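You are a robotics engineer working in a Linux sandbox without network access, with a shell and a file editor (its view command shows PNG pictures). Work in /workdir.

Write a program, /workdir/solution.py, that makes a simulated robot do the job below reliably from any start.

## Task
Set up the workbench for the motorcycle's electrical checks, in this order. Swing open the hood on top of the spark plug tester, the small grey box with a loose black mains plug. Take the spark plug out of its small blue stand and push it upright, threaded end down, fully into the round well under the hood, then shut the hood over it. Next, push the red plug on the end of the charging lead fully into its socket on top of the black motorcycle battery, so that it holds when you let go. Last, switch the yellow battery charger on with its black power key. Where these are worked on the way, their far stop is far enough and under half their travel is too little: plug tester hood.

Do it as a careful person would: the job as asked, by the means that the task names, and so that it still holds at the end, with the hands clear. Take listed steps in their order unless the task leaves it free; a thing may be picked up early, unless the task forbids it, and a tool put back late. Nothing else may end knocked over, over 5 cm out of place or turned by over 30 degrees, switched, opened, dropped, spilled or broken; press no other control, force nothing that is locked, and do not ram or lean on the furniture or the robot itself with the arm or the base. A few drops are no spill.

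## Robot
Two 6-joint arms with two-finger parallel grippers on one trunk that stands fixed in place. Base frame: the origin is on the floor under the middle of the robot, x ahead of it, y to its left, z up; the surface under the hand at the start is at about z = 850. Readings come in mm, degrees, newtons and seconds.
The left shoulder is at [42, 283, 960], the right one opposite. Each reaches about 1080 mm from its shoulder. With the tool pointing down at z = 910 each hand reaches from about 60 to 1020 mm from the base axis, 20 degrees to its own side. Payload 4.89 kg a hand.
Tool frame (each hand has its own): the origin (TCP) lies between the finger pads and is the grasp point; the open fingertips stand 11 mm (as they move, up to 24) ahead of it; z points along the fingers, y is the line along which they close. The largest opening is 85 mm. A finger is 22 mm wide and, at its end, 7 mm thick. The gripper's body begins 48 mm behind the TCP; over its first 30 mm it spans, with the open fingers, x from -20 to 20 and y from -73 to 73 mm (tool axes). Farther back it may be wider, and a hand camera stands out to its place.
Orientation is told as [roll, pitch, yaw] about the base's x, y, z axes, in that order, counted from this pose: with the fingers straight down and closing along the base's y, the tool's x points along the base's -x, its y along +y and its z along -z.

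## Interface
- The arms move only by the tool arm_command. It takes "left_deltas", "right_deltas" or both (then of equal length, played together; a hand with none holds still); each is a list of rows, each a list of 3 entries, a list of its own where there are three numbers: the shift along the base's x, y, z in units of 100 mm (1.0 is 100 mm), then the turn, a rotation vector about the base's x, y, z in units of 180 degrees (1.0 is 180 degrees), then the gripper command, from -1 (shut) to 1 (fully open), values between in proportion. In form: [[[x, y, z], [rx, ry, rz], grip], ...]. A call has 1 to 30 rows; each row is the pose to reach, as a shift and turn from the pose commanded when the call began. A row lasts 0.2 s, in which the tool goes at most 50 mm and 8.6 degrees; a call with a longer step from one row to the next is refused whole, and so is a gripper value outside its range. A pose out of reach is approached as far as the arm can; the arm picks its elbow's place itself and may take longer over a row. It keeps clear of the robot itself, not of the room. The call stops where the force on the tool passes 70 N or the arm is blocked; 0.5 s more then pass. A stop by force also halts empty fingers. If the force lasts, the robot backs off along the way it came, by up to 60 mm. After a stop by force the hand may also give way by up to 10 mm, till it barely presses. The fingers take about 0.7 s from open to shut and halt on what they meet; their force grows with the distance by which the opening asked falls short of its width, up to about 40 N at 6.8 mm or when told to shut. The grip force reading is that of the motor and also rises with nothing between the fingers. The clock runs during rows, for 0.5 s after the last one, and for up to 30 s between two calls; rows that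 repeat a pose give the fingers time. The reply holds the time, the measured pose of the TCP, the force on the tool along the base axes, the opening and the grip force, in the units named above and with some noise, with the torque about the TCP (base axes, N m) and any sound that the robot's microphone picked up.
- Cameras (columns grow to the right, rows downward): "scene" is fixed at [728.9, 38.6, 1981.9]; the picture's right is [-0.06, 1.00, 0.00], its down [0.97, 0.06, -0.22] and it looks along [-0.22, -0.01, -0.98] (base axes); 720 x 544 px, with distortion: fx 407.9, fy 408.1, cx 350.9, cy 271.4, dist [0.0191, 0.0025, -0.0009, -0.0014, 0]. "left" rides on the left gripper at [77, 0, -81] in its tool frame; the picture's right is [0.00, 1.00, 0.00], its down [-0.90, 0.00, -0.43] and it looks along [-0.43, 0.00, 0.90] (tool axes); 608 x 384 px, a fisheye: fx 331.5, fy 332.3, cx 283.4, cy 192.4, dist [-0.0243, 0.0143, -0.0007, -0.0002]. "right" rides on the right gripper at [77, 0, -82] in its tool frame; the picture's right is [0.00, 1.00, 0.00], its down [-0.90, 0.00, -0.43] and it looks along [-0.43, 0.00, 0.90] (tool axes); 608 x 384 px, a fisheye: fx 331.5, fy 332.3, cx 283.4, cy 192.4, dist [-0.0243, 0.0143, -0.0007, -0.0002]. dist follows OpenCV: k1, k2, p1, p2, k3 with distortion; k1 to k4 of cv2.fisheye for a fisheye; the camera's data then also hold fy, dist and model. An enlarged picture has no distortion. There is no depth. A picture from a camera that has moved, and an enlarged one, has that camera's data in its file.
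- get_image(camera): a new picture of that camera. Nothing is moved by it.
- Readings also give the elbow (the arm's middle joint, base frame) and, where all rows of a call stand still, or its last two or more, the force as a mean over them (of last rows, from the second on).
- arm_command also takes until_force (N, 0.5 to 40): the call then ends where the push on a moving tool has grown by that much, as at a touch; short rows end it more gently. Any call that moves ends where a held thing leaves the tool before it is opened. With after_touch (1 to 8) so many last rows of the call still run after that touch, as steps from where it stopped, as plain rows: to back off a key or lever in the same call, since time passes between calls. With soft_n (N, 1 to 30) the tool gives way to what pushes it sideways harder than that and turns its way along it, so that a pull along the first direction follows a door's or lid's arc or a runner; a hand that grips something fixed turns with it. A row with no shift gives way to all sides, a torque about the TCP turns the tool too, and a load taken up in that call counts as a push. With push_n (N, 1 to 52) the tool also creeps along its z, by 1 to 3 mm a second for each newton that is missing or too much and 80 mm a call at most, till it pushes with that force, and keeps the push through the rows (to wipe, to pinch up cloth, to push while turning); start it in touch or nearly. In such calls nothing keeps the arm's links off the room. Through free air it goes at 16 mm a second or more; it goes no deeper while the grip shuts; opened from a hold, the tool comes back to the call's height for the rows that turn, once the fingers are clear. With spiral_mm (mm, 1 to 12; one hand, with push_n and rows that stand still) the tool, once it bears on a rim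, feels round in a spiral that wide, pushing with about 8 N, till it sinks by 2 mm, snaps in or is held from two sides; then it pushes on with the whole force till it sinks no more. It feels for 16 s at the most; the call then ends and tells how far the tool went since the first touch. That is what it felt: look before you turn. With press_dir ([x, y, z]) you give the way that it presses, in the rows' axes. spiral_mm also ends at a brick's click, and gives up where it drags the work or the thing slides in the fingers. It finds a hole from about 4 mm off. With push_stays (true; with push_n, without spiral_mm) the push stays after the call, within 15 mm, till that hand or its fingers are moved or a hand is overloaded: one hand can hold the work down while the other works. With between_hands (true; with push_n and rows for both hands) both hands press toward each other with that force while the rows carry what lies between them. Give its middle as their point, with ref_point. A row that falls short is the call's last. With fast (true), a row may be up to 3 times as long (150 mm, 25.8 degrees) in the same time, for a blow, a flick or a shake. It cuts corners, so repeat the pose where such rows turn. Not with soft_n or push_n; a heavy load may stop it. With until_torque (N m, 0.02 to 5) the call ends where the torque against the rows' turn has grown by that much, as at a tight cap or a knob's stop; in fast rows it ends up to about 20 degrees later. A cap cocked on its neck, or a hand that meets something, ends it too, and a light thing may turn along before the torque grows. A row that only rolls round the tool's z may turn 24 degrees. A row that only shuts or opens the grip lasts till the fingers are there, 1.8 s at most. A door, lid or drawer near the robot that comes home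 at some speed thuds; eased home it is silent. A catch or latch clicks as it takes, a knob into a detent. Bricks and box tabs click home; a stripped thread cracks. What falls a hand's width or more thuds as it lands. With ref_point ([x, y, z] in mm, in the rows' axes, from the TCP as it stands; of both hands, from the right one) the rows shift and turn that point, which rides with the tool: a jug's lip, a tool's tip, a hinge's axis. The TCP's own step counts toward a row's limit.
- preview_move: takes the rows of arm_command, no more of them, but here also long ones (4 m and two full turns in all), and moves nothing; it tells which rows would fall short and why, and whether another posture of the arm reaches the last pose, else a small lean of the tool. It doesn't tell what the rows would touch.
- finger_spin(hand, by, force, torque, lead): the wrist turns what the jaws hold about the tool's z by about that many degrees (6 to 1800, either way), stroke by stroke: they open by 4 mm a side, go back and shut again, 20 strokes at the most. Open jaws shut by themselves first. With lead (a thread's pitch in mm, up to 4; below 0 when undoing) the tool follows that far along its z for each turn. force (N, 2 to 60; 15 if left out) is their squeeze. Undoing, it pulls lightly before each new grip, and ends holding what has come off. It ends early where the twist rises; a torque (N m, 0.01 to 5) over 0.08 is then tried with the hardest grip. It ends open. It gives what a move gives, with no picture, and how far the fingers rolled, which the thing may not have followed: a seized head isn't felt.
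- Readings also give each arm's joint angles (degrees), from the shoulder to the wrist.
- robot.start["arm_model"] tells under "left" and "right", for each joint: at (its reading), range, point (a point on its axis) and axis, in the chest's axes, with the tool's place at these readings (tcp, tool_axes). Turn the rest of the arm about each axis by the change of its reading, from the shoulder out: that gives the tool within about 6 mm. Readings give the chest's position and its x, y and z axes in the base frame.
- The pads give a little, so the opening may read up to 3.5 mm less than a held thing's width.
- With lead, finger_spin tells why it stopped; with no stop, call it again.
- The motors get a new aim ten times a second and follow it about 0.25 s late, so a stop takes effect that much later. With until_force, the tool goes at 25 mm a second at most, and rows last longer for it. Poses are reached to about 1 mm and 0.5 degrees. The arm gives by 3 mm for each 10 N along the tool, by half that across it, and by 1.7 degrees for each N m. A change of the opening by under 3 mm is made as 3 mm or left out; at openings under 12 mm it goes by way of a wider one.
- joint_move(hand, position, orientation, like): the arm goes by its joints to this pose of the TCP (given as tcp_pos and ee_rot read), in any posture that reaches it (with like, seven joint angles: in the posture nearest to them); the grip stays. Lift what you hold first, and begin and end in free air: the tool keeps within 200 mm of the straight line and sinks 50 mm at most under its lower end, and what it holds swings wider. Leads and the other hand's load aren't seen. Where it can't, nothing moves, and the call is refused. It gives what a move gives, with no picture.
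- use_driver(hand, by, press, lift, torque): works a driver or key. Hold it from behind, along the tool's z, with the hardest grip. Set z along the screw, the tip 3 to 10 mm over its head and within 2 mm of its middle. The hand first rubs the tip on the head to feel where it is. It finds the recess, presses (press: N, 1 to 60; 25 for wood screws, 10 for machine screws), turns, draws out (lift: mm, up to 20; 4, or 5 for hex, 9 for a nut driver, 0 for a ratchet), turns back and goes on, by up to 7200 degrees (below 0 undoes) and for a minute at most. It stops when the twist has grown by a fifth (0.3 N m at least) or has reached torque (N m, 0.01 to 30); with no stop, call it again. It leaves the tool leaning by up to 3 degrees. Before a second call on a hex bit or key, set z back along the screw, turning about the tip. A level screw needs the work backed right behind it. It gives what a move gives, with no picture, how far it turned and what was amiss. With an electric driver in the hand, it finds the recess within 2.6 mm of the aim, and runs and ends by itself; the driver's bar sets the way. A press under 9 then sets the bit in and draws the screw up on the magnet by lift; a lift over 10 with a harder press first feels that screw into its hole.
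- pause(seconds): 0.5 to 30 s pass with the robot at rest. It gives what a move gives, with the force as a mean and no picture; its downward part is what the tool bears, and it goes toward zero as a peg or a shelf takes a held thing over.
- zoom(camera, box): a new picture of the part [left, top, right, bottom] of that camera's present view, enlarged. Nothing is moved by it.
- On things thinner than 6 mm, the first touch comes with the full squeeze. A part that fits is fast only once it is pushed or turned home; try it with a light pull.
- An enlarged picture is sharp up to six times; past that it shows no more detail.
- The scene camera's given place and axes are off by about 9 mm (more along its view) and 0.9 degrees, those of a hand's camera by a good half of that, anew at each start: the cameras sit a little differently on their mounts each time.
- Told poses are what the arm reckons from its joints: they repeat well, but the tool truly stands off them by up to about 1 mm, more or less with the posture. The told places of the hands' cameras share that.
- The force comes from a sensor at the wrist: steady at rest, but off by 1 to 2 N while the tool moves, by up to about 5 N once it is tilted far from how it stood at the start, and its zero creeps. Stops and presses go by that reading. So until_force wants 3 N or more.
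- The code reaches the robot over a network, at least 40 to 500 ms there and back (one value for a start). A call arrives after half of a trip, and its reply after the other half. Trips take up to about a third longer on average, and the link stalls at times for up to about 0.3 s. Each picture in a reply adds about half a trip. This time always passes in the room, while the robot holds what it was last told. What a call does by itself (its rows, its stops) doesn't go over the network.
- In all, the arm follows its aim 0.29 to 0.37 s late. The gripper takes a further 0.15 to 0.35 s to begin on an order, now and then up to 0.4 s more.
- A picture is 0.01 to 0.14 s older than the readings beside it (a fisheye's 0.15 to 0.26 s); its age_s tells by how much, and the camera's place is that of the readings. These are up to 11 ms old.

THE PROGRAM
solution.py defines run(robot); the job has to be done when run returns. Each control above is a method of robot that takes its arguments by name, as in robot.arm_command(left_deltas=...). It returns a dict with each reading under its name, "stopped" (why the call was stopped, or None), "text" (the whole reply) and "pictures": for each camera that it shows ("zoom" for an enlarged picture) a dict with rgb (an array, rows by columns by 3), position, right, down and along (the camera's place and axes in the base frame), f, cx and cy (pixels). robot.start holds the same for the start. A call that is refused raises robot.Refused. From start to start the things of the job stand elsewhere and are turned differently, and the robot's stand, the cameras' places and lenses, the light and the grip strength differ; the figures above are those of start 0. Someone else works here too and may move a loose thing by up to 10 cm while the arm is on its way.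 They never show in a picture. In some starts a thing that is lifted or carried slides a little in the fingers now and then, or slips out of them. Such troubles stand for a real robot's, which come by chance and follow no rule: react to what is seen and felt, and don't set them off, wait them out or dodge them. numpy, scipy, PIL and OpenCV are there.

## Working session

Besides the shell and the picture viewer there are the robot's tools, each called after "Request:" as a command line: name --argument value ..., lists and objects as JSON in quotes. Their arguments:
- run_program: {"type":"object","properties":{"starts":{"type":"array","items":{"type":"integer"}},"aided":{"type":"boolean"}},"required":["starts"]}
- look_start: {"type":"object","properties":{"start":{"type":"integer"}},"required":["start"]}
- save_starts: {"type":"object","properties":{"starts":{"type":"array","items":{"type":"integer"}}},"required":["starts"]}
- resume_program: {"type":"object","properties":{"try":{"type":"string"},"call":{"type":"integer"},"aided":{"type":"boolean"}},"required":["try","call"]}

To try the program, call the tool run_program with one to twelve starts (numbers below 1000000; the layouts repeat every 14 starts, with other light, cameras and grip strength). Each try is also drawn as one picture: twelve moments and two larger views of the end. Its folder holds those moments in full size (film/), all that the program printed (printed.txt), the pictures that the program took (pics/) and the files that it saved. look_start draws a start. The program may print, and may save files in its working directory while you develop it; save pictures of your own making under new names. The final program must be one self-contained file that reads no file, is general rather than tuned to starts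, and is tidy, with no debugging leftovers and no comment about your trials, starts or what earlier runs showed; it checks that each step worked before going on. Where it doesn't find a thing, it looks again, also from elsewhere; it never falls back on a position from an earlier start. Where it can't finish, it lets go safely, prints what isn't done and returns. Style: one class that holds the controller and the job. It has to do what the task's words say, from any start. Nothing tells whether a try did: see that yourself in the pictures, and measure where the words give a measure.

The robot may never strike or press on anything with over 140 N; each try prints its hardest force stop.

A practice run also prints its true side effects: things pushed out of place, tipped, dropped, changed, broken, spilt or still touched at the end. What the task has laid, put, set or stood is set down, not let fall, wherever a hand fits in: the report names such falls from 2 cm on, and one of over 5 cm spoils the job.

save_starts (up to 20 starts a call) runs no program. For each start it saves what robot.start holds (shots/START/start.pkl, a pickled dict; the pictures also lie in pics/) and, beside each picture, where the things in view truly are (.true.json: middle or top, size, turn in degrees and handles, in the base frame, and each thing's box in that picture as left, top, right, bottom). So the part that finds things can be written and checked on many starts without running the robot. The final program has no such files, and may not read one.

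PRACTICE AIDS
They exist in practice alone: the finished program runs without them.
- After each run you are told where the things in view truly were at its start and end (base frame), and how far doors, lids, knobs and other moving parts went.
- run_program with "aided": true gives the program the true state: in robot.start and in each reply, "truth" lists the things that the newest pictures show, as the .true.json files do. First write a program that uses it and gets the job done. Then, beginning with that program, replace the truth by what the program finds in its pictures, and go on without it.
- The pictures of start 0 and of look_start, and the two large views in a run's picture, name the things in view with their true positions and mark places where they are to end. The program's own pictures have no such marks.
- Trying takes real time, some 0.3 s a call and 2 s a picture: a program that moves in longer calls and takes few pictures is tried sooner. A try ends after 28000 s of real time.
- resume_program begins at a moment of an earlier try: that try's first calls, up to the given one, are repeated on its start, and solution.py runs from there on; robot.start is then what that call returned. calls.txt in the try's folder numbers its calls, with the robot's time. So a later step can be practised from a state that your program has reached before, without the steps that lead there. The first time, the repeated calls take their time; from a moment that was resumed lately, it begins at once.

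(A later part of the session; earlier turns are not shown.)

```bash
cd /workdir; sed -n 1,470p main.py
```

```text
"""Sets up the workbench: spark plug into its tester, charging plug into the battery, charger on.

Things are found by laying models of their outlines over the pictures. A model is a list of convex parts, each a
pair of corner points and colour, in the order in which they cover each other; a part without a colour only hides
what lies behind it. Lengths are in mm, angles in degrees, and a pose is a 4 x 4 matrix. A hand's own axes are
those of the base when its fingers point down and close along y.
"""
import itertools
from types import SimpleNamespace

import cv2
import numpy as np
from numpy.linalg import inv, norm
from scipy.optimize import least_squares
from scipy.spatial import ConvexHull
from scipy.spatial.transform import Rotation


def pose(at=(0, 0, 0), yaw=0, pitch=0, roll=0):
    matrix = np.eye(4)
    matrix[:3, :3] = Rotation.from_euler('ZYX', [yaw, pitch, roll], degrees=True).as_matrix()
    matrix[:3, 3] = at
    return matrix


def angles(frame):
    """Yaw, pitch and roll of a pose."""
    return Rotation.from_matrix(frame[:3, :3]).as_euler('ZYX', degrees=True)


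def up(height):
    return pose([0, 0, height])


def lies(frame):
    return frame[2, 2] < 0.4


def gap(a, b):
    return norm(a[:3, 3] - b[:3, 3])


def alike(a, b):
    """Whether two poses are turned much the same way."""
    return np.allclose(a[:3, :3], b[:3, :3], atol=0.2)


def apply(frame, points):
    return np.asarray(points) @ frame[:3, :3].T + frame[:3, 3]


def placed(frame, parts):
    return [(apply(frame, points), colour) for points, colour in parts]


def blank(parts):
    return [(points, None) for points, _ in parts]


def corners(parts):
    return np.vstack([points for points, _ in parts])


def distance(points, parts):
    """How far each point lies outside the parts, near enough; negative inside."""
    least = np.full(len(points), np.inf)
    for part, _ in parts:
        faces = ConvexHull(np.vstack([part, part + 0.01])).equations
        least = np.minimum(least, (points @ faces[:, :3].T + faces[:, 3]).max(1))
    return least


def centre(frame, parts):
    return apply(frame, [0, 0, corners(parts)[:, 2].max() / 2])


def tumbled(frame, parts):
    """A model's pose, and others round the same middle in which it stands, leans or lies every way."""
    return [frame] + [pose(centre(frame, parts), yaw, tilt) @ pose(-centre(up(0), parts))
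                      for tilt, step in ((0, 90), (45, 45), (90, 30)) for yaw in range(0, 360, step)]


def box(xs, ys, zs):
    return np.array(list(itertools.product(xs, ys, zs)), float)


def lattice(points, spacing=12):
    """A grid that fills the box round the points."""
    return box(*(np.linspace(min(c), max(c), int(np.ptp(c) / spacing) + 2) for c in points.T))


def rounded(xs, ys, zs, radius):
    rays = np.delete(box(*[(-1, 0, 1)] * 3), 13, axis=0)
    core = box(*(np.add(ends, [radius, -radius]) for ends in (xs, ys, zs)))
    return (core[:, None] + radius * rays / norm(rays, axis=1, keepdims=True)).reshape(-1, 3)


def drum(width, zs, x=0, y=0):
    turns = np.radians(np.arange(0, 360, 12))
    return np.array([[x + width / 2 * np.cos(t), y + width / 2 * np.sin(t), z] for z in zs for t in turns])


SIDES = {'left': 1, 'right': -1}
SHOULDER, WRIST, ARM = (42, 283, 960), (0, 0, 290), 885
BENCH = 850
SAFE = BENCH + 270
WIDE = 85
TRIES = 8
LOOKOUTS = [(420, 150), (420, -150), (720, -150), (720, 150)]
CALIBRATION = [(560, 150, 1120, -30, 25), (560, 260, 1120, -140, -15), (450, 330, 1120, -70, -10),
               (450, 200, 1270, 0, 10), (480, 100, 1120, 70, -10), (340, 200, 1120, 0, -20)]

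# How far a model may be shifted along x, y, z and turned about them while it is fitted.
FREE = (100, 100, 100, 100, 100, 100)
UPRIGHT = (100, 100, 100, 0, 0, 100)
SLIDING = (100, 100, 0, 0, 0, 100)
FLOATING = (100, 100, 20, 1, 1, 100)
SWINGING = (0, 0, 0, 0, 100, 0)
SINKING = (1, 1, 10, 2, 2, 20)
RESTING = (20, 20, 0.3, 1, 1, 20)

WOOD, GREY, SLATE, DARK, BLACK = (130, 115, 92), (62, 68, 70), (48, 47, 46), (22, 21, 20), (3, 5, 3)
STEEL, WHITE, GOLD, GREEN = (72, 70, 58), (140, 136, 126), (60, 44, 12), (103, 120, 104)
BLUE, RED, YELLOW, SMOKE = (33, 44, 57), (90, 25, 22), (120, 88, 20), (62, 65, 66)

# The tester's origin is on the bench under its well, the hood's on its hinge.
TESTER = [(rounded((-111.5, 39.4), (-69.7, 69.7), (2.5, 60), 5), GREY), (box((-105.7, -80.4), (-14.8, 54.5), [60]), BLACK),
          (drum(22, (60, 61), -90, -49), DARK), (drum(34, (55, 76)), GREY), (drum(34, (76, 77)), STEEL),
          (drum(16.8, [76.7]), DARK)]
HINGE = pose([38, 0, 62])
HOOD = [(box((-101.5, -2.5), (-31.6, 31.6), (0, 101.6)), SMOKE), (box((-4.5, -2.5), (-31.6, 31.6), (0, 101.6)), DARK),
        (box((-120, -101.5), (-15, 15), (98.6, 101.6)), DARK), (box((-101.5, -2.5), (-31.6, 31.6), (98.6, 101.6)), DARK)]
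HOOD_OPEN = 80
CUPS = [pose([0, 22.4 * side, 5]) for side in (-1, 1)]
DISPLAY = box(np.linspace(11, 36, 40), np.linspace(-38, 38, 120), [73.5])
POWER_KEY = (-24.5, -42, 76)
MODELS = {
    'tester': TESTER + blank(placed(HINGE, HOOD)),
    'hood': HOOD,
    'stand': [(box((-21.5, 21.5), (-44.5, 44.5), (0, 4)), BLUE)]
             + [(apply(cup, drum(30, (-3, 17))), BLUE) for cup in CUPS],
    'spark plug': [(drum(14, (0, 19)), DARK), (drum(19.3, (19, 35)), STEEL), (drum(11.4, (35, 69)), WHITE),
                   (drum(5.6, (69, 81.6)), STEEL)],
    'battery': [(box((-73, 73), (-43, 43), (0, 115)), SLATE),
                (rounded((-75.5, 75.5), (-43.8, 43.8), (114, 125), 1.7), SLATE), (drum(32.4, (125, 136.8)), DARK),
                (drum(18.4, [127.5]), GOLD), (drum(13.4, [127.5]), DARK), (drum(6.1, [127.5]), GOLD)]
               + [(drum(16, (125, 142), x, y), None) for x in (-60, 60) for y in (-28, 28)],
    'charging plug': [(apply(pose([0, 0, 20], pitch=90), drum(6.2, (12, 28))), DARK),
                      (np.vstack([drum(23.6, (0, 28.5)), drum(21.6, [29.5])]), RED)],
    'charger': [(rounded((-59.7, 59.7), (-79.5, 79.5), (7, 73), 8), YELLOW),
                (box((-52.9, 52.9), (-72.4, 72.4), [73.5]), DARK), (box((7.1, 39.8), (-42.8, 42.8), [73.5]), GREEN)],
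}

# A loose plug is looked for standing and lying, on the bench and on top of its holder: pairs of pose and ground colour.
RESTS = {name: [(up(level) @ rest, ground) for level, ground in ((0, WOOD), top) for rest in (up(0), lying)]
         for name, top, lying in (('spark plug', (60, GREY), pose([-41, 0, 12], pitch=95)),
                                  ('charging plug', (125, SLATE), pose([0, 15, 12], roll=90)))}

# Rim and seat are heights over the bench of a plug's foot as it enters its holder and as it sits there.
# The grips are poses of the hand on the plug, leaning less or more, that leave its foot free; the lifts are those for
# a plug that lies. Both may be turned round the plug by the spins, each at a cost, which keep the fingers off a lead.
SPARK_PLUG = SimpleNamespace(
    name='spark plug', holder='tester', rim=77, seat=60, width=11.4, push=15, pull=0,
    grips=[pose([-5, 0, 62.5], pitch=-15), pose([-18, 0, 63], pitch=-45)],
    lifts=[pose([-19, 0, z], pitch=-90) @ pose(yaw=half) for z in (50, 66, 6) for half in (0, 180)],
    spins={spin: 0 for spin in range(0, 360, 15)})
CHARGING_PLUG = SimpleNamespace(
    name='charging plug', holder='battery', rim=137, seat=127.7, width=23.6, push=30, pull=4,
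    grips=[up(37), pose([-9.5, 0, 38.8], pitch=-30), pose([-15, 0, 36], pitch=-50)],
    lifts=[pose([-15, 0, 36], pitch=-50), pose([-15, 0, 36], 180, 50)],
    spins={spin + half: abs(spin) / 10 for spin in range(-45, 46, 15) for half in (0, 180)})


class Workbench:
    def __init__(self, robot):
        self.robot = robot
        self.reading = robot.start
        self.lens = robot.start['pictures']
        self.mount = {hand: inv(self.at(hand)) @ self.told_pose(self.lens[hand]) for hand in SIDES}
        self.opening = dict.fromkeys(SIDES, WIDE)
        self.models = dict(MODELS)
        self.where = {}
        self.blocked = []
        self.load = None

    # The job

    def run(self):
        steps = [('find the things on the bench', self.survey),
                 ("open the tester's hood", lambda: self.swing_hood(HOOD_OPEN)),
                 ('push the spark plug into the well', lambda: self.plug_in(SPARK_PLUG)),
                 ("shut the tester's hood", lambda: self.swing_hood(0)),
                 ('push the charging plug into the battery', lambda: self.plug_in(CHARGING_PLUG)),
                 ('switch the charger on', self.switch_on)]
        while steps and self.attempt(*steps[0]):
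            steps.pop(0)
        self.attempt('let go and take the hands away', self.withdraw)
        print('Not done: ' + '; '.join(what for what, _ in steps) if steps else 'The workbench is set up.')

    def attempt(self, what, step):
        """Runs a step until it passes its own checks. Each step starts from whatever state it finds."""
        for _ in range(TRIES):
            try:
                step()
                return True
            except (RuntimeError, self.robot.Refused) as trouble:
                print(f'Could not {what}: {trouble}')
        return False

    def survey(self):
        self.park(*SIDES)
        for name in ('tester', 'stand', 'battery', 'charger', 'charging plug'):
            found = self.spot('scene', name, (650, 0), 500)
            if found is not None:
                self.where[name] = found
        for hand in SIDES:
            self.calibrate(hand)

    def swing_hood(self, goal):
        hand = self.locate('tester')
        slack = 6 if goal else 1
        angle = self.hood_angle(hand)
        if abs(angle - goal) > 6:
            self.lead_hood(hand, angle, goal)
            angle = self.hood_angle(hand)
        if slack < angle < 10 and not goal:
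            self.press(hand, 'tester', (-54, 0, 163.6 + 1.6 * angle), 10 + 1.6 * angle)
            angle = self.hood_angle(hand)
        if abs(angle - goal) > slack:
            raise RuntimeError(f'the hood stands at {angle:.0f} degrees')

    def lead_hood(self, hand, angle, goal):
        """Takes the hood by the sides of its tab and leads it round the hinge, feeling for the stop at the end."""
        def at_tab(turn):
            return self.where['tester'] @ HINGE @ pose(pitch=turn) @ pose([-126.5, 0, 109.5], pitch=-45)

        self.travel(hand, at_tab(angle) @ up(45), 50)
        self.confirm(hand, 'tester')
        self.reach(hand, at_tab(angle) @ up(45), at_tab(angle))
        way = np.sign(goal - angle)
        try:
            self.grip(hand, 24, 30)
            if not self.follow(hand, [at_tab(a) for a in np.linspace(angle, goal - 4 * way, 20)], until_force=15):
                self.follow(hand, [at_tab(goal + way * a) for a in np.arange(-3.5, 1.1, 0.5)], until_force=10)
        finally:
            self.let_go(hand, 50)

    def plug_in(self, plug):
        if self.holding():
            self.locate(plug.holder)
        else:
            self.find_plug(plug)
            self.pick(plug, plug.lifts if lies(self.where[plug.name]) else plug.grips)
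        if lies(self.load.hold):
            self.lay_on_holder()
            self.locate(plug.name)
            self.pick(plug, plug.grips)
        hand = self.load.hand
        self.carry()
        self.push_home()
        self.let_go(hand, plug.width + 22)
        self.watch(hand, self.where[plug.holder] @ up(plug.rim), BENCH + plug.rim + 130)
        seat = self.confirm(hand, plug.holder) @ up(plug.seat)
        found = self.in_holder(hand, plug)
        if found is None or gap(found, seat) > 5:
            raise RuntimeError(f'the {plug.name} is not seen to sit in the {plug.holder}')
        self.where[plug.name] = found

    def find_plug(self, plug):
        """Finds a plug in its holder, in the stand or wherever it has come to rest."""
        hand = self.locate(plug.holder)
        found = self.in_holder(hand, plug)
        if found is None and plug is SPARK_PLUG:
            hand = self.locate('stand')
            found = self.check(hand, plug.name, [self.where['stand'] @ cup for cup in CUPS], RESTING)
        if found is not None:
            found = self.measure(hand, plug.name, found)
        if found is None:
            self.locate(plug.name)
        else:
            self.where[plug.name] = found

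    def in_holder(self, hand, plug):
        seat = self.where[plug.holder] @ up(plug.seat)
        return self.check(hand, plug.name, [seat @ pose(yaw=yaw) for yaw in range(0, 360, 30)], SINKING)

    def pick(self, plug, grips):
        found = self.where[plug.name]
        hand = self.hand_for((found @ grips[0] + self.where[plug.holder])[1, 3] / 2)
        options = [(found @ pose(yaw=spin) @ grip, cost + 2 * rank)
                   for spin, cost in plug.spins.items() for rank, grip in enumerate(grips)]
        grasp = self.choose(hand, options, plug.width + 5, plug.name)
        opening = plug.width + np.clip(self.clearance(hand, [grasp], plug.width, plug.name), 6, 14)
        self.travel(hand, up(50) @ grasp, opening)
        shift = pose((self.confirm(hand, plug.name, RESTING) - found)[:3, 3])
        self.reach(hand, up(50) @ shift @ grasp, shift @ grasp)
        try:
            self.grip(hand, 0, plug.width)
        except RuntimeError:
            self.let_go(hand, opening)
            raise
        self.load = SimpleNamespace(hand=hand, plug=plug, hold=inv(self.at(hand)) @ shift @ found, origin=self.at(hand))

    def lay_on_holder(self):
        """Lays a plug that is held crosswise on top of its holder, where the hand has room to take it by its end."""
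        hand, plug = self.load.hand, self.load.plug
        shelf = self.where[plug.holder] @ pose([-50, 0, 0], -90) @ RESTS[plug.name][-1][0]
        options = [(shelf @ pose(yaw=spin) @ inv(self.load.hold), 0) for spin in plug.spins]
        self.set_down(self.choose(hand, options, plug.width, plug.name))
        self.where[plug.name] = shelf

    def set_down(self, goal):
        hand, plug = self.load.hand, self.load.plug
        self.travel(hand, up(30) @ goal, height=BENCH)
        self.move(hand, up(-5) @ goal, 3, until_force=4)
        self.let_go(hand, plug.width + 15)

    def carry(self):
        """Brings the held plug upright over its holder, if it can with the hand facing the tester or untwisted."""
        hand, plug = self.load.hand, self.load.plug

        def over(yaw, *offset):
            grip = inv(self.load.hold)
            rim = pose(apply(self.where[plug.holder], [0, 0, plug.rim]), yaw)
            return rim @ pose(offset, -angles(grip)[0]) @ grip

        self.move(hand, up(25) @ self.at(hand), 8)
        best = angles(self.where[plug.holder] if plug is SPARK_PLUG else self.at(hand))[0]
        options = [(over(best + turn, 0, 0, 15), abs(turn) / 10) for turn in range(-150, 151, 30)]
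        yaw = angles(self.choose(hand, options, plug.width, plug.name))[0]
        self.travel(hand, over(yaw, -35, 40 * SIDES[hand], 25), height=BENCH)
        self.measure_hold()
        self.confirm(hand, plug.holder)
        self.reach(hand, over(yaw, 0, 0, 20))
        self.confirm(hand, plug.holder)
        self.reach(hand, over(yaw, 0, 0, 15))

    def push_home(self):
        hand, plug = self.load.hand, self.load.plug
        rest = self.force(hand)

        def proud():
            return (self.at(hand) @ self.load.hold)[2, 3] - BENCH - plug.seat

        self.move(hand, up(-proud() - 6) @ self.at(hand), 2, until_force=4)
        for feel in ({}, {'spiral_mm': 4}):
            self.command(hand, [self.at(hand)] * 12, push_n=plug.push, press_dir=[0, 0, -1], **feel)
            bottom, snapped = self.at(hand), 'heard: snap' in self.reading['text']
            for _ in range(10):
                excess = self.force(hand) - rest + plug.pull
                if excess < 1 or gap(self.at(hand), bottom) > 2:
                    break
                self.command(hand, [up(0.3 * excess) @ self.at(hand)] * 5)
            if (snapped or proud() < 3.5) and gap(self.at(hand), bottom) < 2:
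                self.confirm(hand, plug.holder)
                return
        raise RuntimeError(f'the {plug.name} stands {proud():.0f} mm proud or does not hold')

    def switch_on(self):
        hand = self.locate('charger')
        if not self.display_lit(hand):
            self.press(hand, 'charger', POWER_KEY, 8)
            if not self.display_lit(hand):
                raise RuntimeError('its display stays blank')

    def press(self, hand, name, point, depth):
        """Presses a point on top of a thing lightly with the shut fingertips."""
        def tip_at(yaw, pitch):
            return pose(apply(self.where[name], point), yaw, pitch) @ pose([-11 * np.sign(pitch), 0, 24])

        options = [(tip_at(yaw, pitch), abs(yaw) / 20) for yaw in range(-60, 61, 20) for pitch in (-28, -20)]
        touch = inv(self.where[name]) @ self.choose(hand, options, 0, name)
        self.travel(hand, up(40) @ self.where[name] @ touch, 0)
        touch = self.confirm(hand, name) @ touch
        self.reach(hand, up(40) @ touch, up(10) @ touch)
        self.move(hand, up(-depth) @ touch, 1, until_force=7)
        self.move(hand, up(30) @ touch)

    def withdraw(self):
        if self.holding():
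            self.set_down(self.load.origin)
        self.park(*SIDES)

    # Moving

    def at(self, hand):
        roll, pitch, yaw = self.reading[f'{hand}_ee_rot']
        return pose(self.reading[f'{hand}_tcp_pos'], yaw, pitch, roll)

    def force(self, hand):
        return self.reading[f'{hand}_contact_force'][2]

    def width(self, hand):
        return self.reading[f'{hand}_grip_width']

    def holding(self):
        """Whether a plug is in the fingers. One that has gone will be looked for under the hand."""
        if self.load and self.width(self.load.hand) < self.load.plug.width - 4:
            self.where[self.load.plug.name] = pose([*self.at(self.load.hand)[:2, 3], BENCH])
            self.load = None
        return self.load is not None

    def hand_for(self, y):
        """The hand that is to work at this side; the other one is taken out of its way."""
        hand = self.load.hand if self.load else 'left' if y > 10 else 'right'
        self.park(*(other for other in SIDES if other != hand))
        return hand

    def rows(self, hand, poses):
        now = self.at(hand)
        turns = Rotation.from_matrix([p[:3, :3] @ now[:3, :3].T for p in poses]).as_rotvec() / np.pi
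        for last, turn in zip(turns, turns[1:]):
            if norm(turn - last) > 1:
                turn *= 1 - 2 / norm(turn)
        grip = 2 * self.opening[hand] / WIDE - 1
        return {f'{hand}_deltas': [[((p - now)[:3, 3] / 100).tolist(), turn.tolist(), grip]
                                   for p, turn in zip(poses, turns)]}

    def command(self, hand, poses, **options):
        self.reading = self.robot.arm_command(**self.rows(hand, poses), **options)
        if self.load and not self.holding():
            raise RuntimeError('it slipped out of the fingers')

    def follow(self, hand, poses, **options):
        """Runs the hand through poses. Tells whether it ended at a touch that was asked for."""
        for first in range(0, len(poses), 22):
            part = poses[first:first + 22]
            self.command(hand, part + part[-1:], **options)
            if self.reading['stopped'] and 'until_force' in options:
                return True
            if self.reading['stopped'] or 'out of reach' in self.reading['text']:
                raise RuntimeError(self.reading['stopped'] or 'the place is out of reach')
        return False

    @staticmethod
    def line(start, goal, step=35, turn=7):
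        """Poses on the way from start to goal. The yaw never passes through 180, so the wrist doesn't wind up."""
        a, b = (np.r_[p[:3, 3], angles(p)] for p in (start, goal))
        count = int(max(gap(start, goal) / step, np.abs(b - a)[3:].sum() / turn)) + 1
        return [pose(p[:3], *p[3:]) for p in np.linspace(a, b, count + 1)[1:]]

    def move(self, hand, goal, step=35, **options):
        return self.follow(hand, self.line(self.at(hand), goal, step), **options)

    def reach(self, hand, *goals):
        """Goes slowly through goals that lie close to things, and backs off if it meets anything."""
        start = self.at(hand)
        if any(self.move(hand, goal, 5, until_force=6) for goal in goals) and gap(self.at(hand), goals[-1]) > 3:
            self.blocked.append(self.at(hand))
            self.move(hand, start)
            raise RuntimeError('something is in the way')

    def ceiling(self, hand, frame):
        """The greatest height to which the arm can lift the hand from a pose."""
        x, y, z = apply(frame, WRIST) - np.multiply(SHOULDER, [1, SIDES[hand], 1])
        return frame[2, 3] - z + np.sqrt(max(ARM ** 2 - x ** 2 - y ** 2, 0))

    def route(self, hand, goal, height=SAFE):
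        """Poses from over the hand to over the goal: at height, or higher if known things are in the way."""
        start = self.at(hand)
        if norm((goal - start)[:2, 3]) < 30 and alike(goal, start):
            height = BENCH
        for level in range(int(np.clip(goal[2, 3], height, SAFE)), SAFE + 200, 20):
            way = [up(max(min(level, self.ceiling(hand, p)) - p[2, 3], 0)) @ p
                   for p in [start] + self.line(start, goal)]
            if self.clearance(hand, way, self.width(hand)) > 12:
                break
        return way

    def travel(self, hand, goal, opening=None, height=SAFE):
```

```bash
cd /workdir; sed -n 470,900p main.py
```

```text
    def travel(self, hand, goal, opening=None, height=SAFE):
        way = self.route(hand, goal, height)
        self.move(hand, way[0])
        self.opening[hand] = self.opening[hand] if opening is None else opening
        self.follow(hand, [p for leg in zip(way, way[1:]) for p in self.line(*leg, 45, 8)])
        if gap(way[-1], goal) > 1:
            self.reach(hand, goal)

    def park(self, *hands):
        for hand in hands:
            goal = pose([560, 420 * SIDES[hand], 1260])
            if gap(self.at(hand), goal) > 20:
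                self.travel(hand, goal)

    def grip(self, hand, opening, expected):
        self.opening[hand] = opening
        self.command(hand, [self.at(hand)] * 2)
        if abs(self.width(hand) - expected) > 3:
            self.blocked.append(self.at(hand))
            raise RuntimeError(f'the fingers stand at {self.width(hand):.0f} mm instead of {expected:.0f}')

    def let_go(self, hand, opening):
        self.load = None
        self.opening[hand] = opening
        self.command(hand, [self.at(hand)] * 2)
        self.move(hand, self.at(hand) @ up(50), 15)

    def choose(self, hand, options, opening, target):
        """Of pairs of pose and cost, a pose within reach: cheap, near to upright and clear of all but the target."""
        ranked = []
        for goal, cost in options:
            room = self.clearance(hand, [goal], opening, target)
            if room > -10 and not lies(goal):
                cost += np.abs(angles(goal)) @ [0.04, 0.05, 0.3] - min(room, 4 * room, 18)
                cost += sum(20 for other in self.blocked if alike(goal, other) and norm((goal - other)[:2, 3]) < 30)
                ranked.append((cost, goal))
        for _, goal in sorted(ranked, key=lambda option: option[0]):
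            way = self.route(hand, goal)[::-3][::-1] + [goal]
            if 'fall short' not in self.robot.preview_move(**self.rows(hand, way))['text']:
                return goal
        raise RuntimeError(f'the hand has no way to get at the {target}')

    @staticmethod
    def fingers(opening):
        tip = 11 + 13 * np.sqrt(1 - min(opening / WIDE, 1) ** 2)
        return [(box(xs, side * (opening / 2 + np.array(ys)), zs), None) for side in (-1, 1)
                for xs, ys, zs in (((-11.5, 11.5), (0, 13), (-tip, 25)), ((-17, 17), (4, 33), (22, 60)))]

    def clearance(self, hand, poses, opening, target=None):
        """The least distance from the hand and its load, at any of the poses, to the things that are known."""
        parts = [points for points, _ in self.fingers(opening)]
        parts += [box((-17, 17), (-68, 68), (60, 85)), box((-34, 55), (-34, 34), (85, 150)),
                  box((-98, -34), (-15, 15), (83, 118))]
        if self.load and self.load.hand == hand:
            target = self.load.plug.name
            parts += [points for points, _ in placed(self.load.hold, MODELS[target])]
        points = np.vstack([lattice(part) for part in parts])
        points = np.vstack([apply(p, points) for p in poses])
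        over_bench = points[:, 2].min() - BENCH
        return min(distance(points, self.known(self.where.keys() - {target})).min(), 15 + 5 * over_bench)

    def known(self, names):
        return [part for name in names for part in placed(self.where[name], self.models[name])]

    # Finding things

    def watch(self, hand, place, height=SAFE):
        """Holds the hand's camera over a place, which it then sees a little above the middle of its picture."""
        x, y, z = place[:3, 3]
        pitch = -np.clip((np.hypot(x, y) - 750) / 7, 0, 28)
        eye = apply(pose(pitch=pitch), self.mount[hand][:3, 3])
        back = eye[0] + (height + eye[2] - z) * np.tan(np.radians(18 - pitch))
        self.travel(hand, pose([x - back, y, height], pitch=pitch), None if self.load else WIDE)

    def locate(self, name):
        """Finds a thing and measures its pose from close by. Gives the hand whose camera then looks at it."""
        middle = pose(centre(up(0), MODELS[name]))
        for found in self.sightings(name):
            for _ in range(3):
                if found is None:
                    break
                aim = found @ middle
                hand = self.hand_for(aim[1, 3])
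                self.watch(hand, aim)
                found = self.spot(hand, name, aim[:2, 3], 120, [found] if name in RESTS else [])
                if found is not None and gap(found @ middle, aim) < 40:
                    found = self.measure(hand, name, found) if name in RESTS else found
                    if found is not None:
                        self.where[name] = found
                        return hand
        raise RuntimeError(f'the {name} is nowhere to be seen')

    def sightings(self, name):
        """Where a thing last was, then where the scene camera sees it, then what the hands see from lookouts."""
        yield self.where.get(name)
        self.park(*SIDES)
        yield self.spot('scene', name, (650, 0), 500)
        for x, y in LOOKOUTS:
            hand = self.hand_for(y)
            self.watch(hand, pose([x, y, BENCH]), SAFE + 130)
            yield self.spot(hand, name, (x, y), 250)

    def spot(self, camera, name, middle, reach, hints=()):
        """The pose of a thing that rests within reach of middle, or None if the camera doesn't show it there."""
        parts, rests = self.models[name], RESTS.get(name, [(up(0), WOOD)])
        span = reach + np.abs(corners(placed(rests[-1][0], parts))[:, :2]).max()
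        view = self.view(camera, box((-span, span), (-span, span), [BENCH]) + [*middle, 0], name)
        guesses = [guess @ rest for rest, ground in rests
                   for guess in self.search(view, placed(rest, parts), ground, middle, reach)]
        leads = [self.best_fit([view], parts, [guess], SLIDING, 10) for guess in [*hints, *guesses]]
        best, least = None, 0.5
        for guess, promise in sorted(leads, key=lambda lead: -lead[1])[:10]:
            if promise < 0.3 or least > 0.6:
                break
            if name in RESTS:
                found, quality = self.examine(camera, name, tumbled(guess, parts), FREE, 10)
            else:
                found, quality = self.examine(camera, name, [guess], SLIDING if camera in SIDES else FLOATING)
            if quality > least:
                best, least = found, quality
        return best

    def examine(self, camera, name, guesses, give, reach=5, parts=None):
        """Fits a thing's model to an enlarged picture of the guessed poses."""
        parts = parts or self.models[name]
        view = self.view(camera, np.vstack([apply(guess, corners(parts)) for guess in guesses]), name)
        return self.best_fit([view], parts, guesses, give, reach, least=80)

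    def check(self, camera, name, guesses, give, parts=None):
        """The pose at which a thing is seen, close to one of the guesses; None if it is at none."""
        found, quality = self.examine(camera, name, guesses, give, parts=parts)
        return found if quality > 0.45 else None

    def measure(self, hand, name, guess):
        """The pose of a plug that stands, leans or lies, from views from two sides; None if they don't agree."""
        parts, start, views = MODELS[name], self.at(hand), []
        guesses = tumbled(guess, parts)
        for x, y in ((0, -70), (60, 70)):
            self.command(hand, self.line(self.at(hand), pose([x, y * SIDES[hand], 0]) @ start))
            views.append(self.view(hand, np.vstack([apply(guess, corners(parts)) for guess in guesses]), name))
        found = self.best_fit(views, parts, guesses, FREE, 10)[0]
        (x, y, z), middle = found[:3, 2], centre(found, parts)
        flat = [pose([*middle[:2], BENCH], np.degrees(np.arctan2(y, x)) + half) @ rest
                for rest, _ in RESTS[name] if lies(rest) for half in (0, 180)]
        flat = [rest for rest in flat if abs(z) < 0.2 and rest[2, 3] - 15 < middle[2] < rest[2, 3] + 4]
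        poses, give = (flat, SLIDING) if flat else ([pose(found[:3, 3])], UPRIGHT) if z > 0.99 else ([found], FREE)
        guesses = [guess @ pose(yaw=spin) for guess in poses for spin in range(0, 360, 15)]
        found, quality = self.best_fit(views, parts, guesses, give)
        return found if quality > 0.42 and apply(found, corners(parts))[:, 2].min() > BENCH - 7 else None

    def confirm(self, hand, name, give=SLIDING):
        """A last look before a thing is touched, as it may have been moved."""
        found = self.check(hand, name, [self.where[name]], give)
        if found is None or gap(found, self.where[name]) > 6:
            raise RuntimeError(f'the {name} is no longer where it was')
        self.where[name] = found
        return found

    def measure_hold(self):
        """Sees how far the load sticks out of the fingers, as it may have slid. Its upper end is in their shade."""
        hand, name = self.load.hand, self.load.plug.name
        guesses = [self.at(hand) @ self.load.hold @ up(-slide) for slide in range(-5, 21, 5)]
        found = self.check(hand, name, guesses, SINKING, MODELS[name][:2] + blank(MODELS[name][2:]))
        if found is not None:
            self.load.hold = inv(self.at(hand)) @ found

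    def hood_angle(self, hand):
        self.watch(hand, self.where['tester'] @ up(100))
        hinge = self.confirm(hand, 'tester') @ HINGE
        found = self.check(hand, 'hood', [hinge @ pose(pitch=a) for a in range(0, HOOD_OPEN + 1, 5)], SWINGING)
        if found is None:
            raise RuntimeError("the hood can't be made out")
        self.models['tester'] = TESTER + blank(placed(inv(self.where['tester']) @ found, HOOD))
        return np.degrees(np.arctan2(*(inv(hinge) @ found)[[0, 2], 2]))

    def display_lit(self, hand):
        """Whether the charger's display shows dark figures."""
        self.watch(hand, self.where['charger'] @ up(70))
        points = apply(self.confirm(hand, 'charger'), DISPLAY)
        view = self.view(hand, points)
        shade = self.sample(view.tones, self.project(view, points)[None])[0, :, 0]
        return np.mean(shade < np.percentile(shade, 70) - 0.4) > 0.02

    def calibrate(self, hand):
        """Finds how the camera sits on the hand, from the bench as seen from several poses and from the fingers."""
        self.hand_for(100 * SIDES[hand])
        lens, told = self.lens[hand], self.mount[hand]
        views, hands = [], []
        for x, y, z, yaw, pitch in CALIBRATION:
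            self.move(hand, pose([x, y * SIDES[hand], z], yaw * SIDES[hand], pitch))
            views.append(self.zoom(hand, [lens['cx'] - 170, 0, lens['cx'] + 170, 340]))
            hands.append(self.at(hand))
        matches = self.match(views)

        def misses(shift, turn, level):
            for view, at in zip(views, hands):
                view.pose = at @ pose(shift, *turn) @ told
            return np.concatenate([self.transfer(*match, level).ravel() / np.sqrt(1 + len(match[2]) / 10)
                                   for match in matches])

        x = least_squares(lambda x: misses(x[:3], x[3:6], x[6]), [0, 0, 0, 0, 0, 0, BENCH], loss='soft_l1').x
        shift, rest = x[:3], x[3:]
        tip = [(side * (6.55 + 4 * np.cos(t)), -6.9 - 4 * np.sin(t)) for side in (-1, 1) for t in np.arange(4) / 1.91]
        profile = tip + [(-10.55, 26), (10.55, 26)]
        fingers = [(box((-10, 10), (47.5 * side, 72.5 * side), (-3, 60)), None) for side in (-1, 1)]
        fingers += [(np.array([[x, y * side, z] for x, z in profile for y in ys]), colour)
                    for ys, colour in (((44.5, 49.5), (60, 60, 60)), ((42.5, 44.5), DARK)) for side in (-1, 1)]
        fingers += [(box((-12, 12), (41.5 * side, 72.5 * side), (25, 60)), None) for side in (-1, 1)]
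        still = SimpleNamespace(**vars(views[0]))
        still.tones, still.front, still.behind = np.mean([view.tones for view in views], 0), [], []
        for _ in range(2):
            still.pose = pose((0, 0, 0), *rest[:3]) @ told
            found, quality = self.best_fit([still], fingers, [pose(-shift)], (100, 100, 100, 0, 0, 0), 3)
            shift = -found[:3, 3]
            rest = least_squares(lambda x: misses(shift, x[:3], x[3]), rest, loss='soft_l1').x
        if quality < 0.5 or abs(rest[3] - BENCH) > 5:
            raise RuntimeError(f"the {hand} hand's camera could not be calibrated")
        self.mount[hand] = pose(shift, *rest[:3]) @ told

    def match(self, views):
        """For pairs of views, the pixels in both that show the same marks on the bench."""
        sift = cv2.SIFT_create(2500, contrastThreshold=0.015)
        marks = [sift.detectAndCompute(view.grey, None) for view in views]
        matches = []
        for (first, (keys1, codes1)), (second, (keys2, codes2)) in itertools.combinations(zip(views, marks), 2):
            pairs = [(keys1[best.queryIdx].pt, keys2[best.trainIdx].pt) for best, other
                     in cv2.BFMatcher().knnMatch(codes1, codes2, k=2) if best.distance < 0.8 * other.distance]
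            a, b = np.reshape(pairs, (-1, 2, 2)).swapaxes(0, 1) - 0.25
            near = norm(self.transfer(first, second, a, b, BENCH), axis=1) < 40
            if near.sum() >= 12:
                flat = cv2.findHomography(a[near], b[near], cv2.RANSAC, 1.2)[1][:, 0] > 0
                if flat.sum() >= 10:
                    matches.append((first, second, a[near][flat], b[near][flat]))
        if len(matches) < 4:
            raise RuntimeError('too few marks are seen on the bench')
        return matches

    def transfer(self, first, second, a, b, level):
        """How far pixels a of one view, taken to lie on a level, fall from pixels b in another."""
        eye = first.pose[:3, 3]
        rays = np.c_[(a - first.centre) / first.f, np.ones(len(a))] @ first.pose[:3, :3].T
        return self.project(second, eye + rays * (level - eye[2]) / rays[:, 2:]) - b

    # Pictures

    @staticmethod
    def told_pose(picture):
        axes = np.transpose([picture['right'], picture['down'], picture['along']])
        matrix = pose(picture['position'])
        matrix[:3, :3] = Rotation.from_matrix(axes).as_matrix()
        return matrix

    def eye(self, camera):
        return self.at(camera) @ self.mount[camera] if camera in SIDES else self.told_pose(self.lens[camera])

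    def view(self, camera, points, subject=None):
        """An enlarged picture of the points, with what is known to lie in front of its subject and behind it."""
        lens = self.lens[camera]
        seen = apply(inv(self.eye(camera)), points)
        off = norm(seen[:, :2], axis=1, keepdims=True)
        spread = np.arctan2(off, seen[:, 2:]) / off if lens.get('model') == 'fisheye' else 1 / seen[:, 2:]
        px = [lens['cx'], lens['cy']] + lens['f'] * seen[:, :2] * spread
        margin = 6 + 12 * lens['f'] / norm(seen, axis=1).mean()
        size = np.array(lens['rgb'].shape[1::-1])
        low = np.clip(px.min(0) - margin, 0, size - 30)
        view = self.zoom(camera, [*low, *np.clip(px.max(0) + margin, low + 30, size)])
        if camera in SIDES:
            view.front = placed(self.at(camera), self.fingers(self.width(camera)))
        if self.load and self.load.hand == camera and self.load.plug.name != subject:
            view.front += blank(placed(self.at(camera) @ self.load.hold, MODELS[self.load.plug.name]))
        if camera in SIDES and subject in ('hood', 'spark plug', 'charging plug'):
            near = [name for name in ('stand', 'tester', 'battery') if name in self.where
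                    and norm((self.where[name][:3, 3] - points.mean(0))[:2]) < 100 + np.ptp(points[:, 0]) / 2]
            view.behind = [(part, colour) for part, colour in self.known(near) if colour]
        return view

    def zoom(self, camera, region):
        self.reading = self.robot.pause(seconds=0.5)
        picture = self.robot.zoom(camera=camera, box=[int(edge) for edge in region])['pictures']['zoom']
        rgb = np.asarray(picture['rgb'])
        return SimpleNamespace(grey=cv2.cvtColor(rgb, cv2.COLOR_RGB2GRAY), pose=self.eye(camera), f=picture['f'],
                               tones=cv2.GaussianBlur(self.tones(rgb), (0, 0), 1), front=[], behind=[],
                               centre=np.array([picture['cx'], picture['cy']]), size=np.array(rgb.shape[1::-1]))

    @staticmethod
    def tones(rgb):
        """Colours as log brightness and two log ratios, so that steps between them don't depend on the light."""
        mix = np.array([[1 / 3, 2, 0], [1 / 3, -2, -2], [1 / 3, 0, 2]], np.float32)
        return np.log(np.asarray(rgb, np.float32) + 12) @ mix

    @staticmethod
    def project(view, points):
        seen = apply(inv(view.pose), points)
        return view.centre + view.f * seen[..., :2] / np.maximum(seen[..., 2:], 1)

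    @staticmethod
    def sample(image, px):
        return cv2.remap(image, px.astype(np.float32), None, cv2.INTER_LINEAR, borderMode=cv2.BORDER_REPLICATE)

    def outline(self, view, parts, spacing=5):
        """Points on the visible edges of the parts, with each edge's normal in the picture and step in colour."""
        layers = view.behind + parts + view.front
        labels = np.full(view.size[::-1], -1, np.int16)
        rings = []
        for label, (points, _) in enumerate(layers):
            px = self.project(view, points)
            ring = cv2.convexHull(px.astype(np.float32), returnPoints=False)[:, 0]
            cv2.fillConvexPoly(labels, np.round(px[ring] * 16).astype(np.int32), label, shift=4)
            rings.append((points[ring], px[ring]))
        colours = self.tones([colour or (np.nan,) * 3 for _, colour in layers] + [WOOD])
        edges = []
        for label in range(len(view.behind), len(view.behind) + len(parts)):
            points, px = (np.vstack([ring, ring[:1]]) for ring in rings[label])
            sides = np.diff(px, axis=0)
            run = np.r_[0, np.cumsum(norm(sides, axis=1))]
            along = np.arange(0, run[-1] - 0.01, np.clip(run[-1] / 30, 2, spacing))
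            points = np.transpose([np.interp(along, run, column) for column in points.T])
            sides = sides[np.searchsorted(run, along, 'right') - 1]
            normals = sides[:, ::-1] * [1, -1] / norm(sides, axis=1, keepdims=True)
            px = self.project(view, points)
            inner, outer = (labels.T[tuple(np.clip(np.round(px + normals * shift).astype(int), 0, view.size - 1).T)]
                            for shift in (-1.3, 1.8))
            steps = colours[label] - colours[outer]
            seen = (inner == label) & (norm(steps, axis=1) > 0.15) & ((px > 3) & (px < view.size - 4)).all(1)
            edges.append(np.c_[points, normals, steps][seen])
        edges = np.vstack(edges)
        return np.split(edges[distance(edges[:, :3], view.behind) > -1], [3, 5], axis=1)

    def best_fit(self, views, parts, guesses, give, reach=5, least=1):
        """Of the fits from several guesses, the pose that explains most edges, and the share of them that is seen.
        An outline with less than the least number of points counts as partly missing."""
        fits = [self.fit(views, parts, guess, give, reach) for guess in guesses]
        found, seen = max(fits, key=lambda fit: np.sum(fit[1] - 0.3))
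        return found, seen.sum() / max(len(seen), least)

    def fit(self, views, parts, guess, give, reach):
        """Draws a model onto the edges within reach of it. Gives its pose and how well each edge point is seen."""
        free = np.flatnonzero(give)
        spring = 4 / np.array(give)[free] ** 2
        state = np.zeros(6)
        pivot = pose(guess[:3, 3], np.degrees(np.arctan2(-guess[0, 1], guess[1, 1])))

        def moved(step):
            return pivot @ pose(step[:3], *step[:2:-1]) @ inv(pivot) @ guess

        def layered(view):
            from_below = parts is MODELS['spark plug'] and (inv(guess) @ view.pose)[2, 3] < 20
            return placed(moved(state), parts[::-1] if from_below else parts)

        for reach in np.geomspace(reach, 0.8, 5):
            probes = [moved(state + probe) @ inv(moved(state)) for probe in 0.1 * np.eye(6)[free]]
            edges = [self.offsets(view, layered(view), probes, reach) for view in views]
            if min(map(len, edges)) < 15:
                return guess, np.zeros(1)
            (shift, trust, pixel), slope = np.vstack(edges).T[:3], np.vstack(edges)[:, 3:] / 0.1
            change = np.zeros(len(free))
            for width in (1, 0.5, 0.3, 0.2, 0.2):
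                weight = trust / (1 + ((shift - slope @ change) / (width * np.maximum(reach, 3 * pixel))) ** 2)
                change = np.linalg.solve(slope.T * weight @ slope + np.diag(spring + 0.02),
                                         slope.T @ (weight * shift) - spring * state[free])
            state[free] += change
        return moved(state), trust * (np.abs(shift - slope @ change) < np.maximum(0.6, 1.5 * pixel))

    def offsets(self, view, parts, probes, reach):
        """A row for each point of an outline: how far off its edge is seen, how clearly, the size of a pixel there,
        and how far each of the probing motions would move the point toward it."""
        points, normals, steps = self.outline(view, parts)
        if not len(points):
            return []
        px = self.project(view, points)
        pixel = norm(points - view.pose[:3, 3], axis=1) / view.f
        shift, trust = self.nearest_edges(view, px, normals, steps, np.ceil(max(reach / pixel.mean(), 2.5)))
        moves = [((self.project(view, apply(probe, points)) - px) * normals).sum(1) * pixel for probe in probes]
        return np.transpose([shift * pixel, trust, pixel, *moves])

    def nearest_edges(self, view, px, normals, steps, span):
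        """How far along each normal the picture shows the expected step in colour, and how clearly, from 0 to 1."""
        shifts = np.arange(-span - 1, span + 1.1, 0.5)
        lines = px[:, None] + normals[:, None] * shifts[:, None]
        profile = np.mean([self.sample(view.tones, lines + aside * normals[:, None, ::-1] * [1, -1])
                           for aside in (-2, 0, 2)], 0)
        shifts, size = shifts[2:-2], norm(steps, axis=1)
        drops = np.einsum('nsc,nc->ns', profile[:, :-4] - profile[:, 4:], steps / size[:, None])
        best = np.argmax(drops * np.exp(-0.7 * (shifts / span) ** 2), axis=1)
        peak = drops[np.arange(len(px)), best]
        weight = (np.maximum(drops - 0.6 * peak[:, None], 0) + 1e-9) * (np.abs(shifts - shifts[best, None]) < 2.1)
        return weight @ shifts / weight.sum(1), np.clip(peak / (0.05 + 0.1 * size), 0, 1) ** 2

    def search(self, view, parts, ground, middle, reach):
        """The poses on the bench at which a model's outline agrees best with a view.
        The outline is that from above or, of a slender thing on end, from a slant."""
        radius = norm(corners(parts)[:, :2], axis=1).max()
        cell = np.clip(radius / 16, 3, 5)
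        slant = 25 if np.ptp(corners(parts)[:, 2]) > 4 * radius else 0
        above = SimpleNamespace(pose=pose(pitch=slant) @ pose([0, 0, 3000], 90, 180), f=6000, centre=300, front=[],
                                size=np.array([600, 600]), behind=[(box((-200, 200), (-200, 200), [-5]), ground)])
        points, normals, steps = self.outline(above, parts, 2 * cell)
        keep = slice(None, None, len(points) // 90 + 1)
        points, normals, steps = points[keep], normals[keep] @ above.pose[:3, :2].T, steps[keep]
        steps = steps / norm(steps, axis=1, keepdims=True)
        pad, count = int(radius / cell) + 2, int(2 * reach / cell)
        grid = (np.arange(-pad, count + pad) - count / 2) * cell
        levels = BENCH + np.round(points[:, 2] / 5) * 5
        slopes = {}
        for z in set(levels):
            px = self.project(view, box(middle[0] + grid, middle[1] + grid, [z]).reshape(len(grid), -1, 3))
            blurred = cv2.GaussianBlur(view.tones, (0, 0), 0.9 * cell * view.f / (view.pose[2, 3] - z))
            slope = np.concatenate(np.gradient(self.sample(blurred, px), axis=(0, 1)), -1)
            seen = ((px > 0) & (px < view.size)).all(-1, keepdims=True)
            slopes[z] = seen * slope / np.hypot(norm(slope, axis=-1, keepdims=True), 0.04)
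        yaws = np.arange(-180, 180, np.degrees(2.5 * cell / radius))
        scores = np.zeros((len(yaws), count, count), np.float32)
        for score, yaw in zip(scores, yaws):
            cells = np.round(apply(pose(yaw=yaw), points) / cell).astype(int) + pad
            for (i, j, _), z, normal, step in zip(cells, levels, apply(pose(yaw=yaw), normals), steps):
                score -= slopes[z][i:i + count, j:j + count] @ np.outer(normal[:2], step).astype(np.float32).ravel()
        best = scores.max(0)
        peaks = np.argwhere(best == cv2.dilate(best, np.ones((5, 5))))
        return [pose([middle[0] + grid[i + pad], middle[1] + grid[j + pad], BENCH], yaws[scores[:, i, j].argmax()])
                for i, j in peaks[np.argsort(-best[tuple(peaks.T)])[:5]]]


def run(robot):
    Workbench(robot).run()
```

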